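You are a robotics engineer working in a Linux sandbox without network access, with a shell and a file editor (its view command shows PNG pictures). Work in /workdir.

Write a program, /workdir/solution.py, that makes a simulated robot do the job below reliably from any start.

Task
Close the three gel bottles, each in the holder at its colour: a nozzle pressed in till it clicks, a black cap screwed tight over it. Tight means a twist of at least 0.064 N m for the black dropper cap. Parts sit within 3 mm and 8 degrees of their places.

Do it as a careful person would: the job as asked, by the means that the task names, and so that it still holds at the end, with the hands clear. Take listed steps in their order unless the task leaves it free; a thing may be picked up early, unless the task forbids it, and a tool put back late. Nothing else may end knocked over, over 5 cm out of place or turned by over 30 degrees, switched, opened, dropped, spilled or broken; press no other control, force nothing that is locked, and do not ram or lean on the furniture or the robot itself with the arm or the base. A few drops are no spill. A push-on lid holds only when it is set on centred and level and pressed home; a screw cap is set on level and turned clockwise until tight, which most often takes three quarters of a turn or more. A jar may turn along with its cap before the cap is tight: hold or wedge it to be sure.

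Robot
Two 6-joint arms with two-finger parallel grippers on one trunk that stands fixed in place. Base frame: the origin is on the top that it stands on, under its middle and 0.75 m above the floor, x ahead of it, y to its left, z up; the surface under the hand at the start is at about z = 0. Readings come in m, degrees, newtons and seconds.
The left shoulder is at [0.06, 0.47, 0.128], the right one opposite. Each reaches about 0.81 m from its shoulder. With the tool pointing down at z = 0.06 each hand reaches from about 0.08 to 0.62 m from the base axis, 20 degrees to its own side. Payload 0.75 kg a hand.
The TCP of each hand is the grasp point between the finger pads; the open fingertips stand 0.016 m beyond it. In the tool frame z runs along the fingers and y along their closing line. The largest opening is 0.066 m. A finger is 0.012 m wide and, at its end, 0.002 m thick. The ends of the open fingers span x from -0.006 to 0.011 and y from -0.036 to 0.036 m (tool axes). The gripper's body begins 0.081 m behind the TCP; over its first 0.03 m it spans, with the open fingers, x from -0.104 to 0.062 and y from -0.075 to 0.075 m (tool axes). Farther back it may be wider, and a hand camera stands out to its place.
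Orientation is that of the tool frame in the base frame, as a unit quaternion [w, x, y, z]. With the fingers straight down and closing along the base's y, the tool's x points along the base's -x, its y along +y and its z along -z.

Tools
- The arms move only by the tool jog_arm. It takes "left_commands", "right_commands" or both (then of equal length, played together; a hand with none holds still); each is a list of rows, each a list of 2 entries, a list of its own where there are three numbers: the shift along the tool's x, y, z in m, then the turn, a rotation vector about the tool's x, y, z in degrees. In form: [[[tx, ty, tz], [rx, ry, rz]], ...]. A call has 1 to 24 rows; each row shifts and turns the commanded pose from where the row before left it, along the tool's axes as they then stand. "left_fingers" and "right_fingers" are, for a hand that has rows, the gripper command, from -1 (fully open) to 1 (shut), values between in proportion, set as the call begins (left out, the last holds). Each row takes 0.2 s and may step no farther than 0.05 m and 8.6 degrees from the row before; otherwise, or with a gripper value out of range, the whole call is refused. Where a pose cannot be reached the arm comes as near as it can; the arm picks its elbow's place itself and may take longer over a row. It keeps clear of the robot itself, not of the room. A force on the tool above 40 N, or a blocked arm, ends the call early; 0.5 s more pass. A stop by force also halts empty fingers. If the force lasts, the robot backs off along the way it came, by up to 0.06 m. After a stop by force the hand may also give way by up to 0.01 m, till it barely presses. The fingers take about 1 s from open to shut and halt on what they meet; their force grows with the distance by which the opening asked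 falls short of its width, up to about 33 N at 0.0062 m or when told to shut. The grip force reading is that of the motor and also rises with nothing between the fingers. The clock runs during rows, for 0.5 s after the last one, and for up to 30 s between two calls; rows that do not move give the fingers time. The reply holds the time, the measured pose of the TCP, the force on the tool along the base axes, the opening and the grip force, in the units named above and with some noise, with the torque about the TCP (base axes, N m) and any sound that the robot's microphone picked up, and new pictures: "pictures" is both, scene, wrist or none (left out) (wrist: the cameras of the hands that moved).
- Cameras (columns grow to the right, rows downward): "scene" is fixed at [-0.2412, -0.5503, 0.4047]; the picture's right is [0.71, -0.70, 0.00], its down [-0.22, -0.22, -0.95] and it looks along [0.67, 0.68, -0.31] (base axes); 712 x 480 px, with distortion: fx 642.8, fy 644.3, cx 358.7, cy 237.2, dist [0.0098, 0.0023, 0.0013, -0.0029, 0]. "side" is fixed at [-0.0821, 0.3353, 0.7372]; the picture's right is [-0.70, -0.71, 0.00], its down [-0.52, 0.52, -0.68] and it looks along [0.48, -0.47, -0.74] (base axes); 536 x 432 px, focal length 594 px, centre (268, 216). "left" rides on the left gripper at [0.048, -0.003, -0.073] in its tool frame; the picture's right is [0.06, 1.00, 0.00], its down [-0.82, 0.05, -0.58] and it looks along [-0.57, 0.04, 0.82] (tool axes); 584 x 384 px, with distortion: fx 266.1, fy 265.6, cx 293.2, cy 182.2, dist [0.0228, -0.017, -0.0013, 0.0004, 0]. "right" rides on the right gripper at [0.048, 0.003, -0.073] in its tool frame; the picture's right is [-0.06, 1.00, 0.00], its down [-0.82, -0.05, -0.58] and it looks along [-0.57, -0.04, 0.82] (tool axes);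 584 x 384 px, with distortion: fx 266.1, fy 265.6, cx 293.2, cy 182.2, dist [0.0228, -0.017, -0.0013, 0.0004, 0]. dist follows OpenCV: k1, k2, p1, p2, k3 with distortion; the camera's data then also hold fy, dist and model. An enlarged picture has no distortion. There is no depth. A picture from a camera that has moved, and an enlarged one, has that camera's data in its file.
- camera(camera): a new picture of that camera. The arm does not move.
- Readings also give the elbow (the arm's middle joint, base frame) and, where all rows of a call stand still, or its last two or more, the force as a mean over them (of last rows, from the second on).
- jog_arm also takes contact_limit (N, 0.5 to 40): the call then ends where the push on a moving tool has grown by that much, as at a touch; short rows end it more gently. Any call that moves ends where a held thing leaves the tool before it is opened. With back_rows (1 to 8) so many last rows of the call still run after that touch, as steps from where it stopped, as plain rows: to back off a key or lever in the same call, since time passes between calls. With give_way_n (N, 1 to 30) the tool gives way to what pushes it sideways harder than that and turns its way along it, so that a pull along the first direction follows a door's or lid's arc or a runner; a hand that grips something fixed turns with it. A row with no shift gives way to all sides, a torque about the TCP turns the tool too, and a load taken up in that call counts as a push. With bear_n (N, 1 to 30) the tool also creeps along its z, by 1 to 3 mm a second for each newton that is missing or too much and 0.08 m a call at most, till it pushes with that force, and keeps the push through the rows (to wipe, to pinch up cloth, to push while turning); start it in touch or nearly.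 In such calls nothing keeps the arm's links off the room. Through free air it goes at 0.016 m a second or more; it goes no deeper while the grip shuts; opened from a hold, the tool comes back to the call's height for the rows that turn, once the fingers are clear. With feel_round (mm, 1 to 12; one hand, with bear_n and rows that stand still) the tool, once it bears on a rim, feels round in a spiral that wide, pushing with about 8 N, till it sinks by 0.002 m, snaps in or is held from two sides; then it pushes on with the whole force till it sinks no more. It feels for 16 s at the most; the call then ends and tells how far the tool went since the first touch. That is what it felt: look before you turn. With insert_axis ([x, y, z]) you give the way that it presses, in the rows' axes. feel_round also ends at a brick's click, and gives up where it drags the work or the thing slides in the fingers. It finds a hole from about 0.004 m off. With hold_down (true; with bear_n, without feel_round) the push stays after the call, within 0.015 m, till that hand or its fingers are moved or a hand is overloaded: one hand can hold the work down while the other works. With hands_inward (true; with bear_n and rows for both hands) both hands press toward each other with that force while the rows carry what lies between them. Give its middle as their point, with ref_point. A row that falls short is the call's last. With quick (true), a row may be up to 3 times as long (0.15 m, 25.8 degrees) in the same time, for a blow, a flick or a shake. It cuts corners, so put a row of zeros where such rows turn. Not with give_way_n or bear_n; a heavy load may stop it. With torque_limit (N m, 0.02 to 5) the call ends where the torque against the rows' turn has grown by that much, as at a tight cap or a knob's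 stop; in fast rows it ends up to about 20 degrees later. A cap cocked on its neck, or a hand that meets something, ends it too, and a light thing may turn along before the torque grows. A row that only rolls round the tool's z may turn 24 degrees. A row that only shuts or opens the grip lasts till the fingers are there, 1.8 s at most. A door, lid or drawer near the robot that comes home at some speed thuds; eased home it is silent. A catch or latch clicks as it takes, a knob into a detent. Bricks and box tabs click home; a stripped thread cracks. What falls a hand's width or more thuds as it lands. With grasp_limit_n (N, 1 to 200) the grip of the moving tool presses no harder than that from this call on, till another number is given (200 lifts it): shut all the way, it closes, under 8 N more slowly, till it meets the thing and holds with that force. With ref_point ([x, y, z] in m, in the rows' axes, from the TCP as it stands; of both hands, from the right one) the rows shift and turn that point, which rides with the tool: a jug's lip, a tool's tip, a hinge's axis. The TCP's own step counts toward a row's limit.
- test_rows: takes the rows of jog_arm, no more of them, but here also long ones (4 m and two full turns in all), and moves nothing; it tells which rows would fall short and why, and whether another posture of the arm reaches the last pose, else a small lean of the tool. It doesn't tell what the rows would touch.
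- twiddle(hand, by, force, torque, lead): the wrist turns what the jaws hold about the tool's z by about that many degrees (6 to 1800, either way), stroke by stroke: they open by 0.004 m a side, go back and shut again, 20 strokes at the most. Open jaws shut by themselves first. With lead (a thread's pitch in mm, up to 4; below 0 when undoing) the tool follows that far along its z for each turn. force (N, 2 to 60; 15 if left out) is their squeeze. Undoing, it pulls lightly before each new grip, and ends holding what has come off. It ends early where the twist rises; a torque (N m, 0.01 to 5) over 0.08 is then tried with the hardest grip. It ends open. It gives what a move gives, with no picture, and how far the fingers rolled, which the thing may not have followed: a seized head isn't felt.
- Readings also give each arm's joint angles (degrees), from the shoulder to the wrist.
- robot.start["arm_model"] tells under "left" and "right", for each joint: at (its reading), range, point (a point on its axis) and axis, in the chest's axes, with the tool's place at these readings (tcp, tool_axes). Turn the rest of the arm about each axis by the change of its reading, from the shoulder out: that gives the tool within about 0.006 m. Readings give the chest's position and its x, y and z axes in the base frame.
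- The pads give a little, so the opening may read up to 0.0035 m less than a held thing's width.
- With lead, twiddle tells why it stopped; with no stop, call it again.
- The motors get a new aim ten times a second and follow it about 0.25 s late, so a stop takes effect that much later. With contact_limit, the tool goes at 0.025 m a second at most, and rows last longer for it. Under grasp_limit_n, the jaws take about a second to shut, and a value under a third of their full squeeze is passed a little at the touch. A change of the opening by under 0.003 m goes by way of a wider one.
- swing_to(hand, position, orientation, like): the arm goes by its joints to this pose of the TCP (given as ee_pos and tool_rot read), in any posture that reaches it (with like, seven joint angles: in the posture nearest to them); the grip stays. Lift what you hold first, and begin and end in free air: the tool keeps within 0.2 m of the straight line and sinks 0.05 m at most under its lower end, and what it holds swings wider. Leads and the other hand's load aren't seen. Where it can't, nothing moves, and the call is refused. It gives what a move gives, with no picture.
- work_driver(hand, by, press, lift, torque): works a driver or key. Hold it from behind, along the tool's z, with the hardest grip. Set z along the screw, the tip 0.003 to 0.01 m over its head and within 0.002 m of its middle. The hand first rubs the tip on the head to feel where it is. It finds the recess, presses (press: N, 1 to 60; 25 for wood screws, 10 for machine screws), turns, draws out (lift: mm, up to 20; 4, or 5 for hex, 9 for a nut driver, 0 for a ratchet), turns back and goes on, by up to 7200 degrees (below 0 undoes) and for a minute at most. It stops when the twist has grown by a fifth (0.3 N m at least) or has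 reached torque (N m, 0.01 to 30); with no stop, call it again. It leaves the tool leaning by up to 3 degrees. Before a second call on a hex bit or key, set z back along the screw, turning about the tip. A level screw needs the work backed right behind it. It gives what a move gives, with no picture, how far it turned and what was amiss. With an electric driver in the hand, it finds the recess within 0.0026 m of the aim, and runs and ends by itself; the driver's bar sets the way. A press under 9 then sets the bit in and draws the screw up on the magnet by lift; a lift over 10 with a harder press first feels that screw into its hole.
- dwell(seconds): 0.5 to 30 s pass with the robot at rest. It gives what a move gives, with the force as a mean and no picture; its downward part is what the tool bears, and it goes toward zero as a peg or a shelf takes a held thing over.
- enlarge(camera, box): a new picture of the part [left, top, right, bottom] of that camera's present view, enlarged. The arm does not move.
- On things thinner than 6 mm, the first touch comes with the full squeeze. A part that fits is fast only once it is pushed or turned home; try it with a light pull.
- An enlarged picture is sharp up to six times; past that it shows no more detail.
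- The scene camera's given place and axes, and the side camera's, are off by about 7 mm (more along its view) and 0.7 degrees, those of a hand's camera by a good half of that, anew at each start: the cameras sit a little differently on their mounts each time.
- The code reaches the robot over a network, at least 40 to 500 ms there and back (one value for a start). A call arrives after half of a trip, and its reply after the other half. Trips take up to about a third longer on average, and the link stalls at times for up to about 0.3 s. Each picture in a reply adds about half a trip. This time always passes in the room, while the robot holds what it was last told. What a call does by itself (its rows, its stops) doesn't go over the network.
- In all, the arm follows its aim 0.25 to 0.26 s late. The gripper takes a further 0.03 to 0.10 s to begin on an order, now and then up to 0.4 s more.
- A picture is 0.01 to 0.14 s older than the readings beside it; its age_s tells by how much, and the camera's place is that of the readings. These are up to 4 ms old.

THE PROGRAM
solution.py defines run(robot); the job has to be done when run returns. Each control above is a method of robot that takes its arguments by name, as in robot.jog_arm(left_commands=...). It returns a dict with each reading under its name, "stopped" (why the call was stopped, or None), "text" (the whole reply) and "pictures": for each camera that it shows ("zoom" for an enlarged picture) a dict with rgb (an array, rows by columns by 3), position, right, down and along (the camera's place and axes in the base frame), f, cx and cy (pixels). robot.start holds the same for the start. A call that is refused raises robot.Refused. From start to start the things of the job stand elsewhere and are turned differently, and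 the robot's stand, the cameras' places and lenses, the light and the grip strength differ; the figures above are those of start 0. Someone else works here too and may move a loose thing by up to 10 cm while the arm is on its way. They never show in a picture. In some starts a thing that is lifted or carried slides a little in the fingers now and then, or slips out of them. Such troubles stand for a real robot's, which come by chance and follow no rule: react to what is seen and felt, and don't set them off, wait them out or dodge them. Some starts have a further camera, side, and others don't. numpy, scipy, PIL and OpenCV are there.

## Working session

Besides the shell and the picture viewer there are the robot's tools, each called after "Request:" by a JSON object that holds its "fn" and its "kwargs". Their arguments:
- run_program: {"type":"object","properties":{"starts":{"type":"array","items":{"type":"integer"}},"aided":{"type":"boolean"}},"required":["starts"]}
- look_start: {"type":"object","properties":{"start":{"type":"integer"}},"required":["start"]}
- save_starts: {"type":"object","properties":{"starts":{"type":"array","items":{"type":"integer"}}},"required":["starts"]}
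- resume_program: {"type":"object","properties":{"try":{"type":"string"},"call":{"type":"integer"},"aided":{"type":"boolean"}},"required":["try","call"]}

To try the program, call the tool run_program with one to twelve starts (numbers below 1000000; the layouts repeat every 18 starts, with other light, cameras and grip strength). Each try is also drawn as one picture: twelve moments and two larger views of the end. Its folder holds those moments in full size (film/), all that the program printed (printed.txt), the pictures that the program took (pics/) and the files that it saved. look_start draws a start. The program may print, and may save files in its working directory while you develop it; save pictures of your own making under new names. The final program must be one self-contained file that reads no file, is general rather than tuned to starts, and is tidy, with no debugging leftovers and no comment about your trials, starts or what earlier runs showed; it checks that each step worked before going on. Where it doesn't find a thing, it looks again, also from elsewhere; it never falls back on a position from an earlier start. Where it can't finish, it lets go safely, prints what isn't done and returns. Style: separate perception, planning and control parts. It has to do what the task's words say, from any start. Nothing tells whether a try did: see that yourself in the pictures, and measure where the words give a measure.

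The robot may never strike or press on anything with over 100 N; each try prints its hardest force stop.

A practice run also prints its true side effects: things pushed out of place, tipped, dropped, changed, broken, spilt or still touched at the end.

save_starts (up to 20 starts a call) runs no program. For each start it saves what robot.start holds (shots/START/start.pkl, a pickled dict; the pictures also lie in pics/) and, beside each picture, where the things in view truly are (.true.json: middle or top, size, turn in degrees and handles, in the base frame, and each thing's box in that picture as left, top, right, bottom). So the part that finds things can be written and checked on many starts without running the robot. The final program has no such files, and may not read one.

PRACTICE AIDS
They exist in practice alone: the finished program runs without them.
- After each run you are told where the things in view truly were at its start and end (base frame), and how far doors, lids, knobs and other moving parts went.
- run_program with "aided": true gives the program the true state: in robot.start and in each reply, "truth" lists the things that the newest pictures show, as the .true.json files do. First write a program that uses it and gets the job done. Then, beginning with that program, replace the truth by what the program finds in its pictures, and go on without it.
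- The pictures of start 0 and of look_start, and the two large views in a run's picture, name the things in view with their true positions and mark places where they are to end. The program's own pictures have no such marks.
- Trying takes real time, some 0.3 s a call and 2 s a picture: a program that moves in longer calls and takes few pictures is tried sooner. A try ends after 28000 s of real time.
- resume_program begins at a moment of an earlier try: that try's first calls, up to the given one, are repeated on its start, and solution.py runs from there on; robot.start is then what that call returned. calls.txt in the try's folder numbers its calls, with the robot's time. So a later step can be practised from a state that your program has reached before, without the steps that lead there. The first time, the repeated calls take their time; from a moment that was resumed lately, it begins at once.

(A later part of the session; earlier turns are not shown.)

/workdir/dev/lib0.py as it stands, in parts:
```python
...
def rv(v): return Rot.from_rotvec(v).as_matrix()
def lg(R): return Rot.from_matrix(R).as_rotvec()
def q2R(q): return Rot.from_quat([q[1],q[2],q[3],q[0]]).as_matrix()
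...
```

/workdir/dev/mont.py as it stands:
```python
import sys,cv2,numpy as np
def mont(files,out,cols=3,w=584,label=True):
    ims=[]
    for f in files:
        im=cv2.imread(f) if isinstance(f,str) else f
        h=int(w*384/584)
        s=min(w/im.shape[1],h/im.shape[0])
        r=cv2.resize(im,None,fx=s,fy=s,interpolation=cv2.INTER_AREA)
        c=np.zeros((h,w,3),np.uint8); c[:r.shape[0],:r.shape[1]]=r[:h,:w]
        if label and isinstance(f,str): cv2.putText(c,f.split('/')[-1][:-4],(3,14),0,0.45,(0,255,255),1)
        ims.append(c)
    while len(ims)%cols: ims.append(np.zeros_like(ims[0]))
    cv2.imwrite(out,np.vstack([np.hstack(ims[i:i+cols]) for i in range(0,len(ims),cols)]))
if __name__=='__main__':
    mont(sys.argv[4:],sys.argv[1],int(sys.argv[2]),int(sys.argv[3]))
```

```bash
cd /workdir; ls -la --time-style=full-iso runs/004_start*/{solution.py,log.pkl}; head -60 runs/004_start0/printed.txt | sed 's/array//g; s/  */ /g' | cut -c1-170
```

```text
-rw-r--r-- 1 agent agent 24952813 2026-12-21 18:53:11.541183424 +0000 runs/004_start0/log.pkl
-rw-r--r-- 1 agent agent     1614 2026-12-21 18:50:20.815149180 +0000 runs/004_start0/solution.py
-rw-r--r-- 1 agent agent 24966998 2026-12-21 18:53:14.261183518 +0000 runs/004_start17/log.pkl
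-rw-r--r-- 1 agent agent     1614 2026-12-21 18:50:20.600403317 +0000 runs/004_start17/solution.py
-rw-r--r-- 1 agent agent 24971997 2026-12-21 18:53:14.513183526 +0000 runs/004_start4/log.pkl
-rw-r--r-- 1 agent agent     1614 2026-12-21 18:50:20.675092881 +0000 runs/004_start4/solution.py
left (([ 0.4, -1.7, 0.9]), ([-0.46, -0.46, 0.34]))
right (([ 1.1, 1.5, -0.3]), ([-0.23, 0.11, 0. ]))
zero (([-0.4, -1.1, 0.2]), ([-0.46, -0.34, 0.23]))
zero (([-0.5, -1. , 0.1]), ([-0.46, -0.34, 0.23]))
zero (([-0.6, -0.9, 0. ]), ([-0.46, -0.23, 0.23]))
[1, 0, 0] 1 [0.2503 0.3304 0.25 ] (([-1.7, 0.4, 0. ]), ([-0.34, -0.23, 0.34])) [2.6, -2.2, 0.0]
[1, 0, 0] 1 [0.2511 0.3314 0.2501] (([-2.9, 1.4, 0.1]), ([-0.34, -0.23, 0.34])) [-0.7, -0.1, -1.4]
[1, 0, 0] 1 [0.2523 0.3322 0.2498] (([-3.7, 2.2, -0.2]), ([-0.34, -0.11, 0.34])) [-3.2, 2.3, -3.9]
[1, 0, 0] 1 [0.2536 0.3325 0.2485] (([-4.4, 2.5, -1.5]), ([-0.11, 0.11, 0.23])) [-3.7, 2.9, -4.3]
[1, 0, 0] 1 [0.2554 0.3327 0.2482] (([-4.6, 2.7, -1.8]), ([-0.11, 0.23, 0.23])) [-3.7, 2.4, -3.0]
[1, 0, 0] 1 [0.2575 0.3331 0.2483] (([-4.5, 3.1, -1.7]), ([-0.11, 0.23, 0.23])) [-5.1, 2.9, -3.1]
[1, 0, 0] -1 [0.2576 0.333 0.2485] (([-2.4, 3. , -1.5]), ([-0.11, 0.23, 0.23])) [-2.9, 1.5, -3.9]
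[1, 0, 0] -1 [0.2569 0.3322 0.2484] (([-1.1, 2.2, -1.6]), ([-0.11, 0.23, 0.23])) [1.8, -0.6, 0.8]
[1, 0, 0] -1 [0.2566 0.3317 0.2484] (([ 0.6, 1.7, -1.6]), ([-0.11, 0.23, 0.34])) [2.9, -2.5, 1.4]
[1, 0, 0] -1 [0.2547 0.3311 0.2498] (([ 0.7, 1.1, -0.2]), ([-0.34, -0.11, 0.46])) [6.0, -3.1, 2.8]
[1, 0, 0] -1 [0.2537 0.33 0.2503] (([1.7, 0. , 0.3]), ([-0.34, -0.23, 0.34])) [5.0, -4.4, 2.3]
[1, 0, 0] -1 [0.2518 0.331 0.2507] (([1.8, 1. , 0.7]), ([-0.34, -0.23, 0.34])) [4.7, -2.8, 2.6]
[0, 1, 0] 1 [0.2505 0.3316 0.2499] (([ 0.5, -0.4, -0.1]), ([-0.34, -0.23, 0.34])) [4.2, -4.0, 3.0]
[0, 1, 0] 1 [0.2503 0.333 0.2507] (([ 0.3, -1. , 0.7]), ([-0.34, -0.34, 0.34])) [4.7, -3.9, 2.9]
[0, 1, 0] 1 [0.2503 0.3348 0.2499] (([ 0.3, -1.2, -0.1]), ([-0.34, -0.34, 0.34])) [5.1, -4.0, 3.6]
[0, 1, 0] 1 [0.2504 0.3376 0.2499] (([ 0.4, -0.4, -0.1]), ([-0.34, -0.34, 0.34])) [4.5, -4.5, 2.7]
[0, 1, 0] 1 [0.2502 0.3388 0.2502] (([ 0.2, -1.2, 0.2]), ([-0.34, -0.34, 0.34])) [5.0, -4.0, 2.3]
[0, 1, 0] 1 [0.2502 0.3415 0.2503] (([ 0.2, -0.5, 0.3]), ([-0.34, -0.34, 0.34])) [4.6, -4.8, 3.0]
[0, 1, 0] -1 [0.25 0.3417 0.2502] (([0. , 1.7, 0.2]), ([-0.34, -0.34, 0.34])) [2.9, -1.7, 1.1]
[0, 1, 0] -1 [0.2489 0.3402 0.2503] (([-1.1, 2.2, 0.3]), ([-0.34, -0.23, 0.34])) [-0.5, 1.1, -1.0]
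[0, 1, 0] -1 [0.2481 0.3392 0.2501] (([-1.9, 3.2, 0.1]), ([-0.34, -0.23, 0.34])) [-2.6, 1.5, -2.1]
[0, 1, 0] -1 [0.2476 0.3378 0.2499] (([-2.4, 3.8, -0.1]), ([-0.34, -0.23, 0.46])) [-2.8, 2.4, -3.5]
[0, 1, 0] -1 [0.2474 0.336 0.2491] (([-2.6, 4. , -0.9]), ([-0.23, 0. , 0.34])) [-3.8, 3.4, -3.1]
[0, 1, 0] -1 [0.2472 0.3339 0.2491] (([-2.8, 3.9, -0.9]), ([-0.23, 0.11, 0.23])) [-4.6, 2.4, -3.8]
[0, 0, 1] 1 [0.2472 0.3332 0.2497] (([-2.8, 3.2, -2.3]), ([-0.34, 0. , 0.23])) [-3.4, 4.0, -4.8]
[0, 0, 1] 1 [0.2478 0.3329 0.2526] (([-2.2, 2.9, -1.4]), ([-0.46, -0.23, 0.34])) [-4.2, 1.9, -5.2]
[0, 0, 1] 1 [0.2474 0.333 0.2545] (([-2.6, 3. , -1.5]), ([-0.34, -0.23, 0.34])) [-2.7, 2.9, -4.9]
[0, 0, 1] 1 [0.2472 0.3331 0.2563] (([-2.8, 3.1, -1.7]), ([-0.34, -0.11, 0.34])) [-3.3, 3.1, -5.7]
[0, 0, 1] 1 [0.2473 0.3331 0.2583] (([-2.7, 3.1, -1.7]), ([-0.34, -0.23, 0.34])) [-2.8, 3.6, -4.1]
[0, 0, 1] 1 [0.247 0.3331 0.2602] (([-3. , 3.1, -1.8]), ([-0.34, -0.23, 0.34])) [-4.7, 2.9, -5.6]
[0, 0, 1] -1 [0.2471 0.3331 0.2604] (([-2.9, 3.1, 0.4]), ([-0.34, -0.23, 0.34])) [-2.5, 1.6, -2.2]
[0, 0, 1] -1 [0.2478 0.3323 0.2605] (([-2.2, 2.3, 2.5]), ([-0.46, -0.46, 0.34])) [0.7, -0.1, 3.9]
[0, 0, 1] -1 [0.2483 0.3319 0.2602] (([-1.7, 1.9, 4.2]), ([-0.57, -0.46, 0.34])) [1.1, 0.1, 3.0]
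[0, 0, 1] -1 [0.2487 0.3316 0.2578] (([-1.3, 1.6, 3.8]), ([-0.57, -0.46, 0.34])) [0.3, 0.1, 4.8]
[0, 0, 1] -1 [0.2483 0.3316 0.2547] (([-1.7, 1.6, 2.7]), ([-0.46, -0.46, 0.34])) [2.2, -2.5, 4.2]
[0, 0, 1] -1 [0.2491 0.3314 0.2529] (([-0.9, 1.4, 2.9]), ([-0.57, -0.46, 0.34])) [1.4, -1.3, 4.4]
0 4 33 -9 [ 0.375 -0.068 0.193] (([-43.4, 141.3, 21.3]), ([ -2.89, -12.04, -0.1 ])) [-9.9, 11.7, -5.5] [50.0, 43.7, 0.0, 27.7, 16.4, 124.3, 58.7]
1 -38 9 8 [ 0.319 -0.036 0.177] (([-38.4, 139.3, 3. ]), ([ -1.75, -11.11, 0.03])) [5.2, -9.9, 2.4] [57.9, 12.5, 0.0, 83.0, 2.1, 82.9, 20.5]
2 10 -9 6 [ 0.259 -0.038 0.179] (([-37.8, 139.7, -6.9]), ([ -2.26, -11.75, -0.28])) [1.7, -6.7, 0.5] [75.5, 1.0, 0.0, 102.5, -20.7, 65.4, 91.2]
3 -34 25 -5 [ 0.334 -0.083 0.172] (([-40.9, 138.7, 14.4]), ([ -2.55, -12.12, -0.13])) [-6.9, 11.5, -5.0] [61.3, 40.2, 0.0, 38.3, -2.0, 118.2, 26.9]
4 -100 8 -7 [ 0.285 -0.05 0.168] (([-36.3, 139.2, -2.6]), ([ -1.71, -11.84, -0.06])) [3.5, -10.3, 1.7] [73.3, 12.1, 0.0, 88.8, -21.2, 79.0, -22.4]
5 50 3 0 [ 0.292 -0.061 0.211] (([-47.4, 139.9, -2.4]), ([ -1.94, -11.67, -0.73])) [3.2, -10.6, 2.4] [68.2, 9.3, 0.0, 82.4, -7.5, 81.2, 118.0]
6 92 23 1 [ 0.298 -0.008 0.165] (([-36.5, 139. , 0.5]), ([ -2.17, -11.77, -0.86])) [3.2, -7.4, 2.1] [58.0, -8.4, 0.0, 116.4, 3.5, 44.0, 145.4]
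7 -68 34 0 [ 0.326 -0.103 0.145] (([-38.1, 153.3, 14.5]), ([ -4.69, -13.38, 20.8 ])) [-8.2, 14.9, -5.0] [62.1, 48.5, 0.0, 29.9, -1.6, 125.5, 17.0]
8 42 25 3 [ 0.334 -0.007 0.201] (([-84.3, 151.9, 0.8]), ([ -4.35, -13.05, 20.35])) [5.0, -6.8, 2.7] [53.6, -10.6, 0.0, 110.6, 13.9, 57.9, 108.5]
9 -92 14 -1 [ 0.299 -0.067 0.156] (([-51.2, 144.7, 3.6]), ([ -4.38, -13.26, 21.08])) [-3.3, 8.8, -1.7] [70.4, 20.5, 0.0, 76.3, -13.3, 90.9, 1.7]
10 28 28 2 [ 0.345 -0.018 0.159] (([-72.8, 153.3, 4.6]), ([ -3.96, -13.26, 19.68])) [6.0, -6.7, 1.2] [48.1, -1.4, 0.0, 107.6, 22.0, 60.2, 84.9]
11 68 13 0 [ 0.307 -0.033 0.198] (([-73.8, 146.6, 0.3]), ([ -4.71, -13.49, 20.28])) [-2.7, 5.8, -3.2] [67.3, -5.1, 0.0, 104.1, -7.4, 61.7, 156.6]
12 -100 27 4 [ 0.305 -0.103 0.191] (([-47.9, 147.9, 8.8]), ([ -4.49, -13.81, 20.73])) [-4.2, 12.5, -4.8] [69.9, 42.1, 0.0, 34.0, -13.9, 124.1, -10.9]
13 -62 26 -7 [ 0.309 -0.094 0.149] (([-40.7, 144.9, -0.8]), ([ -3.27, -13.16, 19.81])) [7.1, -16.9, 3.0] [66.6, 39.9, 0.0, 47.5, -7.9, 113.2, 24.0]
14 71 29 9 [0.298 0.012 0.169] (([-79.1, 136.4, -7.6]), ([ -4.5 , -13.78, 20.45])) [2.5, -5.4, 1.9] [69.3, -18.8, 0.0, 131.0, -19.5, 31.7, 173.1]
15 -45 -10 3 [ 0.275 -0.006 0.189] (([-77.2, 133.5, -10.5]), ([ -4.87, -13.75, 20.76])) [-0.7, 5.1, -1.5] [78.1, -6.4, 0.0, 110.1, -21.2, 63.5, 60.1]
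zero (([-1. , 0.1, -0.9]), ([ 0.11, -0.11, -0.11]))
zero (([-1. , 0.1, -0.9]), ([ 0.11, -0.11, -0.11]))
zero (([-1. , 0.1, -0.9]), ([ 0.11, -0.11, -0.11]))
```

```bash
cd /workdir; ls runs/004_start17/pics | grep png | tr '\n' ' '; python3 dev/mont.py dev/m.png 4 440 $(ls runs/004_start17/pics/*png | grep -v 000_ | awk 'NR%2==1')
```

```text
000_left.png 000_right.png 000_scene.png 000_side.png 049_left.png 050_left.png 052_left.png 053_left.png 055_left.png 056_left.png 058_left.png 061_left.png 062_left.png 064_left.png 066_left.png 067_left.png 071_left.png 072_left.png 073_left.png 075_left.png 081_right.png 083_right.png 084_right.png 085_right.png 086_right.png 088_right.png 089_right.png 090_right.png 092_right.png 093_right.png 095_right.png 096_right.png 099_right.png 100_right.png 101_right.png 102_right.png 
```

View /workdir/dev/m.png

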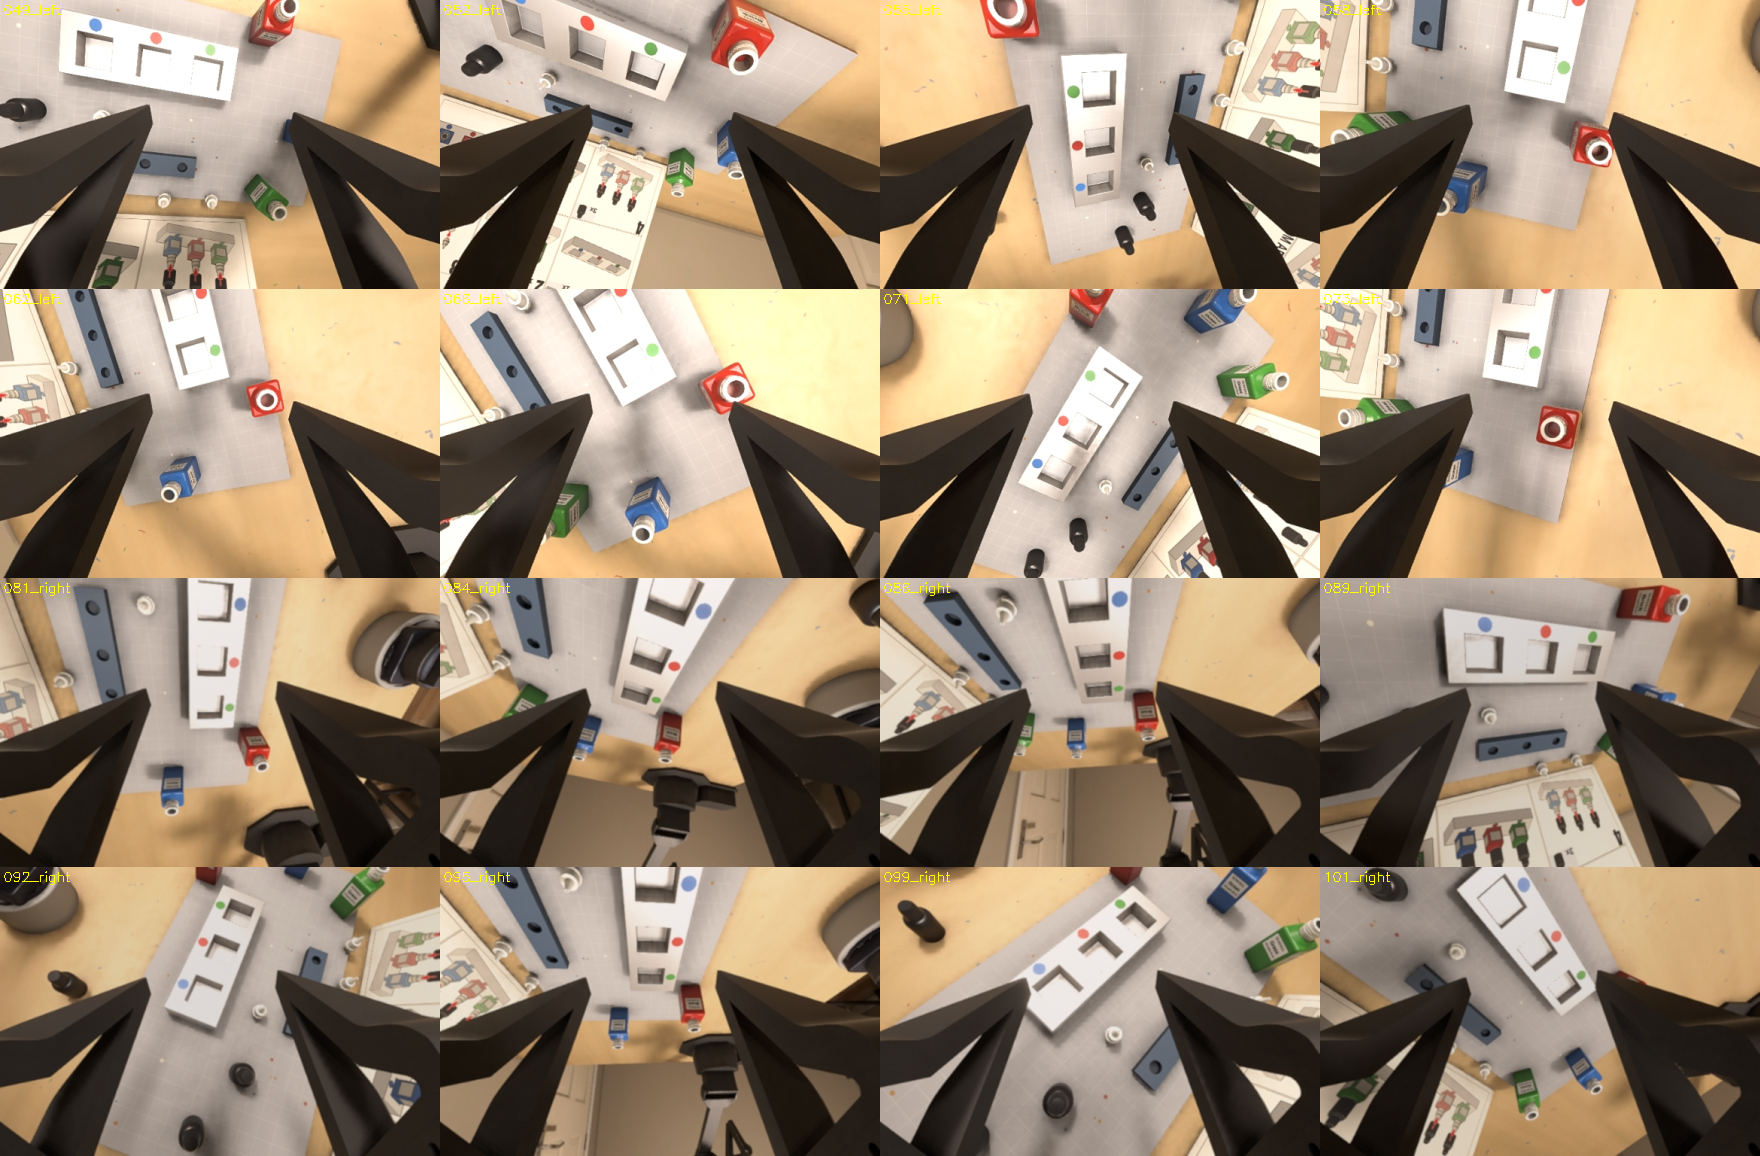

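```bash
cd /workdir; cat > dev/geo1.py <<'E'
import cv2,numpy as np
im=cv2.imread('runs/002_start0/pics/010_zoom.png')
k=584/617
src=np.array([[1292-1240,916-814],[1829-1240,935-814],[1749-1240,1116-814],[1274-1240,1104-814]],np.float32)*k
dst=np.array([[0,0],[192,0],[192,64],[0,64]],np.float32)*8+40
H=cv2.getPerspectiveTransform(src,dst)
w=cv2.warpPerspective(im,H,(192*8+80,64*8+80),flags=cv2.INTER_CUBIC)
g=cv2.cvtColor(w,cv2.COLOR_BGR2GRAY).astype(float)
def pk(pr):
    d=np.gradient(cv2.GaussianBlur(pr[None],(0,0),1.5)[0]); a=abs(d)
    return [(round((i-40)/8,2),round(d[i])) for i in range(1,len(a)-1) if a[i]>a[i-1] and a[i]>=a[i+1] and a[i]>2]
print(pk(g[300:400].mean(0)))
for x in (300,800,1280): print(pk(g[:,x-5:x+5].mean(1)))
print(pk(g[110:114].mean(0)))
cv2.imwrite('dev/m.png',w)
E
python3 dev/geo1.py | sed 's/np.float64//g'
```

```text
[(-4.75, 5), (-0.5, 33), (0.25, -5), (14.0, 5), (14.75, -33), (15.38, 31), (16.0, -5), (40.5, -3), (41.75, -3), (42.75, -2), (43.38, 3), (44.0, -21), (44.75, 6), (50.38, -2), (51.0, 32), (51.75, -5), (76.38, 3), (77.0, -21), (77.62, 17), (78.25, -3), (100.38, -3), (101.62, -2), (102.25, 9), (102.88, -23), (103.5, 6), (112.62, -3), (113.38, 29), (114.0, -12), (138.88, 3), (139.5, -15), (140.12, 11), (140.75, -2), (159.5, -3), (160.62, -4), (161.25, 14), (161.88, -24), (162.5, 7), (175.12, -3), (175.88, 31), (176.5, -18), (177.12, 3), (190.88, 2), (191.5, -12), (192.25, 5)]
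[(-1.62, 6), (-0.88, -4), (-0.38, 33), (1.88, -34), (2.62, 3), (14.25, -5), (14.88, 37), (15.5, -3), (16.62, 4), (17.25, -37), (18.0, 28), (18.62, -4), (23.38, 2), (24.38, 3), (48.25, -2), (48.75, 10), (49.5, -40), (50.12, 9), (53.38, -4), (54.0, 31), (54.75, -9), (55.25, 3), (63.5, 4), (64.25, -29), (65.0, 5)]
[(-1.38, 8), (-1.0, -6), (-0.38, 34), (0.12, -7), (1.12, 5), (1.75, -29), (2.5, 3), (14.12, -3), (14.88, 29), (15.5, -4), (16.62, 3), (17.38, -33), (18.0, 17), (18.62, -3), (24.25, 4), (25.0, 2), (49.0, 13), (49.62, -36), (50.12, 6), (51.12, 2), (53.38, -5), (54.12, 28), (54.75, -16), (55.25, 3), (63.5, 3), (64.25, -21), (65.0, 3)]
[(-1.88, 6), (-1.0, -4), (-0.5, 29), (0.12, -12), (1.62, 2), (2.38, -17), (3.25, 2), (14.0, 16), (16.5, 3), (17.25, -20), (18.0, 4), (22.75, 3), (23.62, 3), (24.62, 3), (49.0, 14), (49.62, -31), (50.25, 5), (51.25, 2), (53.38, -3), (54.0, 19), (54.62, -5), (63.62, 3), (64.38, -20), (65.12, 3)]
[(-4.5, 7), (-0.88, -3), (-0.12, 35), (0.5, -4), (26.12, 3), (26.88, -38), (27.5, 9), (39.0, -5), (39.75, 32), (40.5, -2), (88.5, 6), (89.12, -32), (89.88, 5), (101.38, -4), (102.0, 33), (102.62, -4), (150.88, 3), (151.5, -19), (152.25, 4), (163.88, -3), (164.5, 19), (165.25, -4), (190.88, 2), (191.5, -16), (192.12, 9)]
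```

View /workdir/dev/m.png

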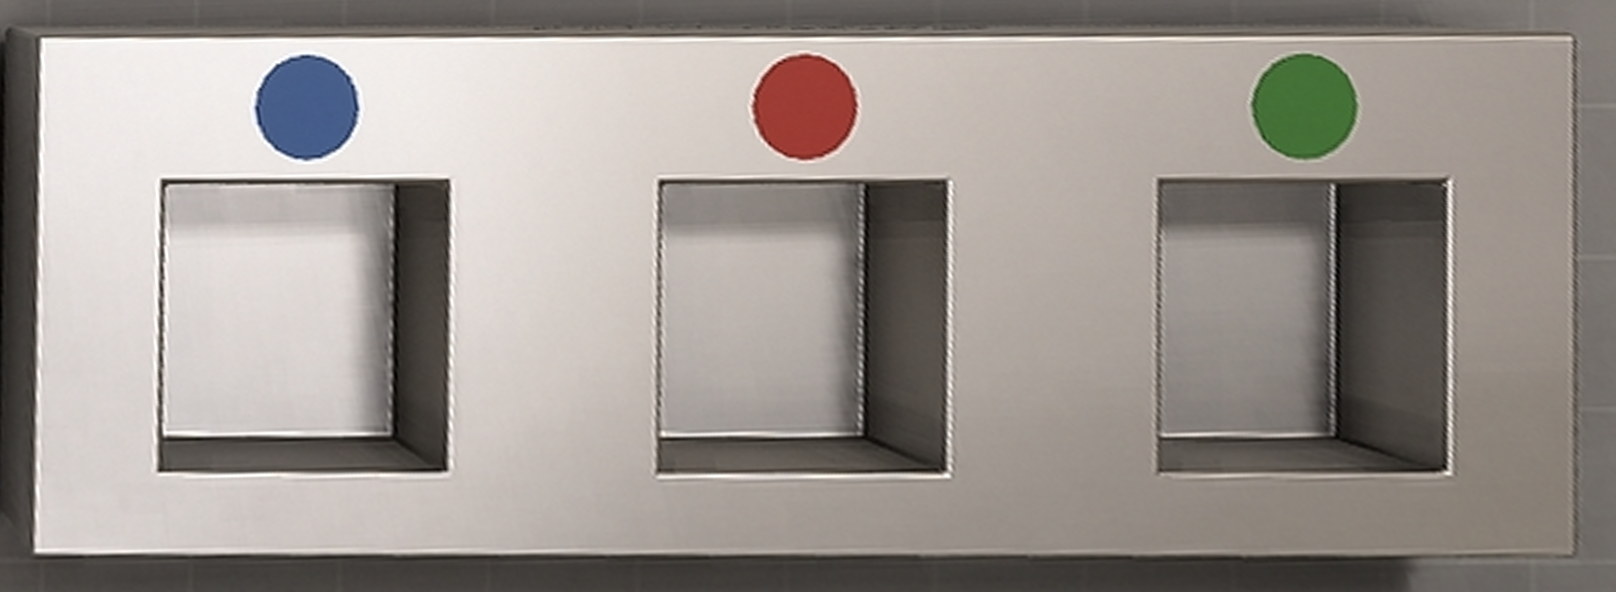

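```bash
cd /workdir; cat > dev/fk1.py <<'E'
import sys; sys.path.insert(0,'dev')
from lib0 import *
np.set_printoptions(precision=2,suppress=True,linewidth=150)
class Kin:
    def __init__(s,start,side):
        m=start['arm_model'][side]; keep=[0,1,3,4,5,6]; o=np.array(start['chest position'])
        s.q0=np.radians(m['at'])[keep]; s.P=np.array(m['point'])[keep]+o; A=np.array(m['axis'])[keep]; s.A=A/np.linalg.norm(A,axis=1)[:,None]
        s.p0=np.array(m['tcp'])+o; s.R0=Rot.from_matrix(np.array(m['tool_axes']).T).as_matrix()
    def fk(s,q):
        R=np.eye(3); t=np.zeros(3); P=[];A=[]
        for i in range(6):
            P.append(R@s.P[i]+t); A.append(R@s.A[i])
            E=rv(s.A[i]*(q[i]-s.q0[i])); t=t+R@(s.P[i]-E@s.P[i]); R=R@E
        return R@s.R0,R@s.p0+t,np.array(P),np.array(A)
if __name__=='__main__':
    L=pickle.load(open('runs/004_start17/log.pkl','rb'))
    for side in ('left','right'):
        k=Kin(L[0][2],side)
        R,p,P,A=k.fk(np.zeros(6)); print(P*1000,A,p*1000,R)
        for n,kw,r in L:
            if side in r.get('pictures',{}):
                q=np.radians(r[side+'_joint angles'])[[0,1,3,4,5,6]]
                R,p,_,_=k.fk(q); Rr=q2R(r[side+'_tool_rot']); pr=np.array(r[side+'_ee_pos']); c=r['pictures'][side]
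                Rc=np.array([c['right'],c['down'],c['along']]).T
                print((p-pr)*1000,np.degrees(lg(R@Rr.T)),Rr.T@(c['position']-pr)*1000,np.degrees(lg(Rr.T@Rc)))
E
python3 dev/fk1.py | awk 'NR<24 || (NR>31 && NR<54)'
```

```text
[[ 60.   469.9   80.  ]
 [ 60.   469.9  128.  ]
 [119.55 469.94 428.05]
 [119.55 469.87 628.08]
 [119.59 469.87 728.05]
 [119.55 469.93 832.76]] [[ 0.  0. -1.]
 [-0.  1.  0.]
 [-0.  1.  0.]
 [ 0. -0. -1.]
 [ 0.  1. -0.]
 [ 0. -0. -1.]] [119.49 469.97 927.77] [[ 1.  0. -0.]
 [-0.  1.  0.]
 [ 0. -0.  1.]]
[ 0.23  0.04 -0.45] [-0.03  0.12  0.08] [ 47.58  -2.46 -73.46] [-27.97 -26.43  83.67]
[ 0.2  -0.03 -0.16] [ 0.05 -0.    0.  ] [ 47.87  -2.42 -73.34] [-28.12 -26.45  83.67]
[ 0.42 -0.02  0.35] [-0.04 -0.03  0.07] [ 47.76  -2.68 -73.56] [-27.99 -26.42  83.69]
[0.31 0.16 0.21] [-0.1  -0.09  0.09] [ 47.67  -2.44 -73.32] [-28.01 -26.53  83.55]
[-0.19 -0.25 -0.34] [-0.01  0.07 -0.12] [ 48.1   -2.58 -73.31] [-28.06 -26.54  83.73]
[-0.24 -0.31 -0.11] [-0.07  0.02 -0.03] [ 48.04  -3.06 -73.52] [-28.12 -26.5   83.62]
[-0.1  -0.44  0.19] [ 0.02 -0.04 -0.04] [ 47.85  -2.78 -73.5 ] [-28.09 -26.43  83.68]
[-0.11 -0.07 -0.04] [-0.07  0.06  0.04] [ 47.41  -2.95 -73.55] [-28.14 -26.36  83.65]
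[-0.23 -0.2   0.03] [-0.    0.07 -0.03] [ 47.85  -2.6  -73.35] [-27.99 -26.45  83.64]
[ 0.13 -0.09 -0.24] [-0.03 -0.07 -0.01] [ 47.71  -2.61 -73.49] [-28.01 -26.46  83.67]
 [  60.   -470.1   128.  ]
 [ 119.55 -470.12  428.08]
 [ 119.58 -470.11  628.02]
 [ 119.56 -470.11  728.06]
 [ 119.63 -470.1   832.78]] [[ 0.  0.  1.]
 [-0.  1.  0.]
 [-0.  1. -0.]
 [-0.  0.  1.]
 [-0.  1.  0.]
 [-0.  0.  1.]] [ 119.48 -470.1   927.79] [[ 1. -0. -0.]
 [ 0.  1.  0.]
 [ 0. -0.  1.]]
[ 0.03 -0.25  0.39] [ 0.02 -0.   -0.09] [ 46.91   2.26 -72.77] [-26.82 -28.52  90.31]
[ 0.25 -0.25 -0.32] [-0.06  0.03 -0.04] [ 48.61   2.42 -72.64] [-26.91 -28.47  90.27]
[ 0.13 -0.03  0.25] [ 0.01  0.06 -0.06] [ 48.39   2.26 -72.79] [-26.87 -28.49  90.33]
[-0.02  0.06  0.26] [ 0.01  0.09 -0.05] [ 48.84   2.32 -72.69] [-26.89 -28.49  90.34]
[-0.02  0.02  0.52] [-0.04  0.04 -0.01] [ 47.91   1.83 -73.13] [-26.85 -28.43  90.29]
[-0.56  0.16  0.13] [0.11 0.09 0.03] [ 48.45   2.2  -72.72] [-26.95 -28.56  90.31]
[ 0.05 -0.39 -0.02] [ 0.01 -0.07 -0.12] [ 48.72   2.33 -73.04] [-26.76 -28.58  90.19]
[-0.03  0.09  0.41] [ 0.12 -0.05 -0.03] [ 47.35   1.98 -73.09] [-26.91 -28.5   90.29]
[ 0.13 -0.06 -0.09] [-0.03  0.15 -0.01] [ 46.7    1.85 -72.86] [-26.78 -28.49  90.29]
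[ 0.03 -0.46 -0.5 ] [-0.04  0.11 -0.04] [ 46.39   3.32 -73.3 ] [-26.85 -28.57  90.24]
```

```bash
cd /workdir; cat > dev/zoomchk.py <<'E'
import cv2,json,numpy as np
def load(n):
    return cv2.imread(f'runs/002_start0/pics/{n}.png').astype(np.float32),json.load(open(f'runs/002_start0/pics/{n}.json'))
import pickle
st=pickle.load(open('shots/0/start.pkl','rb'))
for z,b in (('002_zoom','scene'),('003_zoom','scene'),('006_zoom','scene'),('010_zoom','right'),('007_zoom','left')):
    zi,zj=load(z); p=st['pictures'][b]; bi=p['rgb'][:,:,::-1].astype(np.float32)
    h,w=zi.shape[:2]; u,v=np.meshgrid(np.arange(w),np.arange(h))
    Rz=np.array([zj[k] for k in('right','down','along')]); Rb=np.array([p[k] for k in('right','down','along')])
    X=np.stack([(u+.5-zj['cx'])/zj['f'],(v+.5-zj['cy'])/zj['f'],np.ones_like(u)],-1).reshape(-1,3)
    if b=='left': X=((X@Rz)*0.25+np.array(zj['position'])-p['position'])@Rb.T
    K=np.array([[p['f'],0,p['cx']],[0,p['fy'],p['cy']],[0,0,1]])
    uv=cv2.projectPoints(X,np.zeros(3),np.zeros(3),K,p['dist'])[0].reshape(h,w,2).astype(np.float32)
    r=cv2.remap(bi,uv[...,0],uv[...,1],cv2.INTER_CUBIC)
    k=zj['f']/p['f']
    g1=cv2.GaussianBlur(zi.mean(2),(0,0),k*0.8); g2=r.mean(2)
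    W=np.eye(2,3,dtype=np.float32); cc,W=cv2.findTransformECC(g1,g2,W,cv2.MOTION_TRANSLATION)
    print(z,round(cc,3),W[:,2]/k, zi.mean((0,1)),r.mean((0,1)))
E
python3 dev/zoomchk.py
```

```text
002_zoom 0.976 [-0.42705747 -0.39415914] [ 93.260284 114.23677  130.58025 ] [ 94.93071 115.71331 131.89688]
003_zoom 0.975 [-0.3588488  -0.47612354] [112.13792  122.195694 130.01805 ] [112.537636 122.284836 129.99942 ]
006_zoom 0.974 [-0.32260552 -0.4828192 ] [118.57559 128.46811 136.22008] [117.302345 126.91656  134.62073 ]
010_zoom 0.685 [-0.27831593 -0.08566684] [123.17326 128.64098 134.08684] [146.14441 151.63649 156.21552]
007_zoom 0.99 [-0.37964764 -0.44341105] [113.59436  122.75757  117.992516] [104.71897 112.89079 108.65431]
```

```bash
cd /workdir; cat > dev/vis0.py <<'E'
import sys; sys.path.insert(0,'/workdir/dev')
from lib0 import *
from fk1 import Kin
import cv2
class View:
    def __init__(s,pic):
        s.rgb=pic['rgb']; s.R=Rot.from_matrix(np.array([pic['right'],pic['down'],pic['along']]).T).as_matrix(); s.t=np.array(pic['position'],float)
        s.f=np.array([pic['f'],pic.get('fy',pic['f'])]); s.c=np.array([pic['cx'],pic['cy']])-0.5; s.k=np.array(pic.get('dist',np.zeros(5)))
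        s.im=cv2.GaussianBlur(s.rgb.astype(np.float32),(0,0),0.7)
    def proj(s,X,R=None,t=None):
        R=s.R if R is None else R; t=s.t if t is None else t
        Y=(X-t)@R; z=np.maximum(Y[...,2],1e-3); x=Y[...,0]/z; y=Y[...,1]/z; r2=np.minimum(x*x+y*y,2.2)
        k=s.k; d=1+k[0]*r2+k[1]*r2*r2
        return np.stack([x*d+2*k[2]*x*y+k[3]*(r2+2*x*x),y*d+k[2]*(r2+2*y*y)+2*k[3]*x*y],-1)*s.f+s.c
    def sample(s,uv): return cv2.remap(s.im,uv[...,0].astype(np.float32),uv[...,1].astype(np.float32),cv2.INTER_LINEAR,borderMode=cv2.BORDER_REPLICATE)
def seg(a,b,step):
    a=np.array(a,float);b=np.array(b,float); n=max(2,int(np.linalg.norm(b-a)/step)); u=(np.arange(n)+.5)/n
    return a+u[:,None]*(b-a),np.tile((b-a)/np.linalg.norm(b-a),(n,1))
def rect(cx,cy,w,h,z,step):
    c=[(cx-w/2,cy-h/2,z),(cx+w/2,cy-h/2,z),(cx+w/2,cy+h/2,z),(cx-w/2,cy+h/2,z)]
    return [seg(c[i],c[(i+1)%4],step) for i in range(4)]
def circ(cx,cy,r,z,n):
    a=np.arange(n)*2*np.pi/n
    return np.stack([cx+r*np.cos(a),cy+r*np.sin(a),z+0*a],1),np.stack([-np.sin(a),np.cos(a),0*a],1)
def cat(L): return np.vstack([l[0] for l in L]),np.vstack([l[1] for l in L]),np.concatenate([[i]*len(l[0]) for i,l in enumerate(L)])
def holder_model():
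    L=rect(0,0,.192,.064,0,.004)
    for x in (-.062,0,.062): L+=rect(x,.0037,.0363,.0363,0,.004)+[circ(x,-.0234,.0065,0,14)]
    return cat(L)
def board_model(): return cat(rect(0,0,.5,.26,0,.006))
def normals(v,X,T,R,t):
    p=v.proj(X,R,t); d=v.proj(X+T*1e-4,R,t)-p; d/=np.linalg.norm(d,axis=1)[:,None]+1e-12
    return p,np.stack([d[:,1],-d[:,0]],1)
def search(v,p,n,r,free):
    s=np.arange(-r,r+.01,.5); P=v.sample(p[:,None]+s[None,:,None]*n[:,None])
    g=np.linalg.norm(P[:,2:]-P[:,:-2],axis=2); s=s[1:-1]
    pk=(g[:,1:-1]>=g[:,:-2])&(g[:,1:-1]>g[:,2:])
    sc=np.where(pk,np.sqrt(g[:,1:-1])*np.exp(-.5*(s[1:-1]/(r*.6))**2),0); j=sc.argmax(1)+1; i=np.arange(len(p))
    a,b,c=g[i,j-1],g[i,j],g[i,j+1]; off=s[j]+.25*(a-c)/np.minimum(a-2*b+c,-1e-6)
    h,w=v.rgb.shape[:2]; ok=(sc.max(1)>0)&(b>5)&(p[:,0]>3)&(p[:,0]<w-4)&(p[:,1]>3)&(p[:,1]<h-4)
    ok&=free[np.clip(p[:,1],0,h-1).astype(int),np.clip(p[:,0],0,w-1).astype(int)]
    return np.where(ok,off,0),ok*np.minimum(1,b/15)
def coarse(v,p,n,free,win):
    gx=cv2.Sobel(v.im,cv2.CV_32F,1,0)/8; gy=cv2.Sobel(v.im,cv2.CV_32F,0,1)/8
    M=[]
    for k in range(8):
        a=k*np.pi/8; g=np.linalg.norm(gx*np.cos(a)+gy*np.sin(a),axis=2); o=np.linalg.norm(-gx*np.sin(a)+gy*np.cos(a),axis=2)
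        m=np.clip((g-1.5*o-1)/8,0,1)*free; M.append(np.pad(cv2.GaussianBlur(cv2.dilate(m.astype(np.float32),np.ones((3,3))),(0,0),1.2),win+1))
    return M
def finger_free(views):
    m=np.median([v.rgb.max(2) for v in views],0); mx=np.percentile([v.rgb.max(2) for v in views],90,axis=0)
    return ~(cv2.dilate((mx<105).astype(np.uint8),np.ones((7,7)))>0)
def fit_cam(v,X,T,R,t,free,radii=(8,6,4,3,2.5,2,2),w0=None):
    R0,t0=R,t
    for r in radii:
        p,n=normals(v,X,T,R,t); off,w=search(v,p,n,r,free); q=p+off[:,None]*n
        if w0 is not None: w=w*w0
        for it in range(4):
            p=v.proj(X,R,t); e=((p-q)*n).sum(1); J=np.zeros((len(X),6))
            for k in range(3):
                d=np.eye(3)[k]*1e-4
                J[:,k]=((v.proj(X,rv(d)@R,t)-p)*n).sum(1)/1e-4; J[:,3+k]=((v.proj(X,R,t+d)-p)*n).sum(1)/1e-4
            ww=w/(1+(e/(r/5))**2)**1.5/.4**2; Pr=np.diag([1/.1**2]*3+[1/.015**2]*3); H=J.T@(J*ww[:,None])
            x=-np.linalg.solve(H+Pr,J.T@(ww*e)+Pr@np.r_[lg(R@R0.T),t-t0]); R=rv(x[:3])@R; t=t+x[3:]
    return R,t,H,e,w,q,n
E
cat > dev/an1.py <<'E'
import sys; sys.path.insert(0,'/workdir/dev')
from vis0 import *
from mont import mont
np.set_printoptions(precision=2,suppress=True,linewidth=150)
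out=[];ims=[]
for run in sys.argv[2:]:
    L=pickle.load(open(f'runs/{run}/log.pkl','rb')); tr={t['name']:t for t in L[0][2]['truth']}
    X,T,_=holder_model(); h=tr['bottle holder']; Rh=Rz(h['yaw']); X=X@Rh.T+[*h['centre'][:2],.035]; T=T@Rh.T
    Xb,Tb,_=board_model(); b=tr['grey project board']; Rb=Rz(b['yaw']); Xb=Xb@Rb.T+[*b['centre'][:2],.009]; Tb=Tb@Rb.T
    for side in ('left','right'):
        rs=[(kw,r) for n,kw,r in L if side in r.get('pictures',{}) and n!='start']; vs=[View(r['pictures'][side]) for kw,r in rs]; free=finger_free(vs)
        for (kw,r),v in zip(rs,vs):
            win=45; M=coarse(v,None,None,free,win); best=(-1,)
            for a in range(-8,9,2):
              for dz in (-.012,0,.012):
                R=rv(v.R[:,2]*np.radians(a))@v.R; t=v.t+v.R[:,2]*dz; p,n=normals(v,X,T,R,t); S=np.zeros((2*win+1,2*win+1),np.float32)
                k=np.round(np.arctan2(n[:,1],n[:,0])/(np.pi/8)).astype(int)%8
                for (x,y),kk in zip(np.round(p).astype(int),k):
                    if 0<=x<584 and 0<=y<384: S+=M[kk][y+1:y+2*win+2,x+1:x+2*win+2]
                j=np.unravel_index(S.argmax(),S.shape)
                if S.max()>best[0]: best=(S.max(),R,t,np.array([j[1],j[0]])-win,p)
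            _,R,t,sh,p=best; ins=(p[:,0]>0)&(p[:,0]<584)&(p[:,1]>0)&(p[:,1]<384)
            if ins.sum()<60: continue
            c=p[ins].mean(0); d0=np.r_[(c-v.c)/v.f,1]; d1=np.r_[(c+sh-v.c)/v.f,1]; R=R@rv(np.cross(d1/np.linalg.norm(d1),d0/np.linalg.norm(d0)))
            R,t,H,e,w,q,n=fit_cam(v,X,T,R,t,free)
            good=((abs(e)<.7)&(w>0)).sum()
            im=v.rgb[:,:,::-1].copy()
            for x,y in np.vstack([v.proj(X,R,t),v.proj(Xb,R,t)]): cv2.circle(im,(int(round(x)),int(round(y))),1,(255,0,255),-1)
            ims.append(im)
            Rr=q2R(r[side+'_tool_rot']); pr=np.array(r[side+'_ee_pos']); dR=R@v.R.T; ptrue=t+dR@(pr-v.t)
            sd=np.sqrt(np.diag(np.linalg.inv(H+np.eye(6))))
            print(run[-3:],side[0],good,np.array(r[side+'_joint angles'])[[0,1,3,4,5,6]].round(),'rot',np.degrees(lg(dR)),'cam',(t-v.t)*1000,'tcp',(ptrue-pr)*1000,'sd',np.degrees(sd[:3]).max().round(2))
            out.append(dict(run=run,side=side,good=good,r={k:x for k,x in r.items() if k!='pictures'},Rc=v.R,tc=v.t,R=R,t=t,H=H,start={k:x for k,x in L[0][2].items() if k!='pictures'}))
pickle.dump(out,open(sys.argv[1],'wb')); mont(ims[::max(1,len(ims)//9)][:9],'dev/m.png',3,584)
E
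python3 dev/an1.py dev/an1.pkl 004_start17 | sed 's/  */ /g'
```

```text
t17 l 223 [ 51. 44. 29. 20. 125. 61.] rot [2.75 0.85 5.04] cam [ 0.12 -3.36 -4.07] tcp [-2.3 1.68 -3.61] sd 0.29
t17 l 201 [59. 13. 83. 5. 85. 21.] rot [ 1.62 -0.38 5.81] cam [-8.95 -4.08 -4.42] tcp [-5.78 1.63 -4.93] sd 0.37
t17 l 220 [ 77. 2. 100. -16. 69. 90.] rot [-0.5 1.1 6.13] cam [ 1.58 -7.91 -5.42] tcp [-0.22 -1.41 -6.74] sd 0.14
t17 l 196 [ 62. 41. 39. 2. 120. 28.] rot [ 1.65 -2.26 5.45] cam [-9.29 -1.07 -4.51] tcp [-6.07 4.03 -3.37] sd 0.49
t17 l 262 [ 74. 13. 87. -17. 82. -23.] rot [-0.46 -1.85 5.98] cam [-6.85 4. -7.28] tcp [-0.27 5.38 -6.36] sd 0.25
t17 l 140 [ 69. 11. 81. -4. 84. 118.] rot [0.61 0.79 6.13] cam [ 4.71 -8.62 -6.05] tcp [-0.2 -4.23 -6.12] sd 0.44
t17 l 123 [ 60. -8. 116. 6. 47. 147.] rot [-0.49 2.87 5.24] cam [ 8.32 -4.27 -3.17] tcp [ 2.78 -4.39 -3.62] sd 0.75
t17 l 167 [ 63. 48. 33. 4. 126. 22.] rot [ 2.32 -2.68 5.25] cam [-9.04 -0.58 -3.91] tcp [-5.31 4.51 -2.96] sd 0.56
t17 l 130 [ 57. -11. 111. 14. 59. 116.] rot [-0.14 4.1 5.19] cam [ 9.77 -4.55 -1.79] tcp [ 2.72 -3.26 -3. ] sd 0.71
t17 l 262 [72. 22. 75. -9. 94. 5.] rot [ 1.32 -1.68 6.07] cam [-7.24 -1.36 -4.88] tcp [-2.38 3.72 -4.53] sd 0.19
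t17 l 124 [ 50. -3. 110. 24. 60. 91.] rot [1. 5.16 5.24] cam [11.33 -7.14 -1.01] tcp [ 3.02 -4.28 -2.24] sd 0.81
t17 l 101 [ 70. -4. 102. -5. 65. 162.] rot [0.15 4.1 5.97] cam [18.06 -6.32 -1.63] tcp [ 9.15 -5.48 -1.99] sd 0.87
t17 l 258 [ 69. 42. 34. -6. 126. 1.] rot [ 0.85 -2.55 5.31] cam [-7.59 3.98 -5.16] tcp [-2.94 7.04 -4.43] sd 0.3
t17 l 146 [ 66. 38. 52. -0. 112. 35.] rot [ 1.79 -2.02 5.55] cam [-5.84 -1.83 -5.31] tcp [-3.7 3.8 -3.94] sd 0.33
t17 l 116 [ 75. -16. 127. -17. 38. 172.] rot [-1.6 2.57 5.05] cam [ 7.87 -3.23 -3.99] tcp [ 3.34 -3.47 -5.3 ] sd 0.37
t17 l 203 [ 82. -2. 105. -17. 69. 60.] rot [-0.36 1.15 6.27] cam [-1.42 -6.14 -6.31] tcp [ 0.1 0.51 -7.45] sd 0.18
t17 r 208 [ 64. 48. 21. 4. 117. -34.] rot [-2.45 1.51 -2.61] cam [-1.08 -9.78 9.76] tcp [ -1.15 -12.39 8.31] sd 0.43
t17 r 212 [ 64. 52. 14. 4. 121. -33.] rot [-1.73 0.93 -2.25] cam [ -2.33 -10.75 11.74] tcp [ -1.94 -12.52 10.71] sd 0.44
t17 r 207 [ 62. 10. 95. 10. 54. -60.] rot [-1.15 2.02 -3.51] cam [ -5.05 -14.02 3.29] tcp [ -2.65 -14.05 2.48] sd 0.29
t17 r 235 [ 65. 40. 32. 3. 112. -12.] rot [-2.2 1.38 -2.8 ] cam [-5.93 -7.09 9.42] tcp [ -5.75 -10.39 7.65] sd 0.53
t17 r 224 [ 59. 4. 106. 17. 45. -42.] rot [-1.34 3.1 -3.34] cam [ -7.18 -10.47 3.57] tcp [ -4.96 -11.7 1.53] sd 0.24
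t17 r 211 [ 55. 1. 117. 36. 34. -74.] rot [-0.43 3.42 -2.63] cam [ -5.29 -10.85 1.88] tcp [ -3.11 -10.79 1.59] sd 0.2
t17 r 245 [56. 11. 92. 22. 62. 33.] rot [-0.98 3.81 -2.62] cam [-2.42 -0.26 10.89] tcp [-5.18 -3.09 7.8 ] sd 0.31
t17 r 227 [ 58. -4. 118. 29. 34. 22.] rot [-0.76 4.42 -2.73] cam [-4.47 0.54 10.9 ] tcp [-5.87 -2.45 6.46] sd 0.2
t17 r 233 [ 42. 1. 114. 56. 52. 71.] rot [ 0.61 3.8 -1.43] cam [ 7.9 1.67 16.43] tcp [ 3.11 2.47 16.53] sd 0.32
t17 r 227 [62. 9. 90. 8. 66. -9.] rot [-1.13 2.87 -3.36] cam [-7.46 -8.55 5.7 ] tcp [ -6.63 -10.89 3.43] sd 0.3
t17 r 202 [ 57. 9. 96. 18. 56. -51.] rot [-1.17 2.45 -3.19] cam [ -7.09 -12.04 5.05] tcp [ -4.95 -12.59 3.84] sd 0.26
t17 r 216 [ 54. 13. 92. 23. 60. -93.] rot [-1.14 3.38 -2.92] cam [ 2.43 -13.74 2.85] tcp [ 2.82 -12.51 4.12] sd 0.19
t17 r 217 [40. 20. 95. 54. 69. 54.] rot [-0.25 4.62 -1.37] cam [11.62 2.21 16.55] tcp [ 5.68 2. 16.94] sd 0.22
t17 r 246 [53. 14. 87. 25. 70. 30.] rot [-1.2 3.29 -2.44] cam [-3.81 0.13 13.11] tcp [-6.35 -2.59 10.69] sd 0.33
t17 r 223 [ 58. 37. 44. 14. 103. 0.] rot [-2.45 1.9 -2.45] cam [-5.48 -4.59 12.88] tcp [-6.12 -8.09 10.81] sd 0.42
t17 r 237 [ 47. 12. 100. 40. 59. -2.] rot [-0.67 3.43 -2.02] cam [-5.2 -2.62 14.43] tcp [-6.45 -4.12 12.29] sd 0.27
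```

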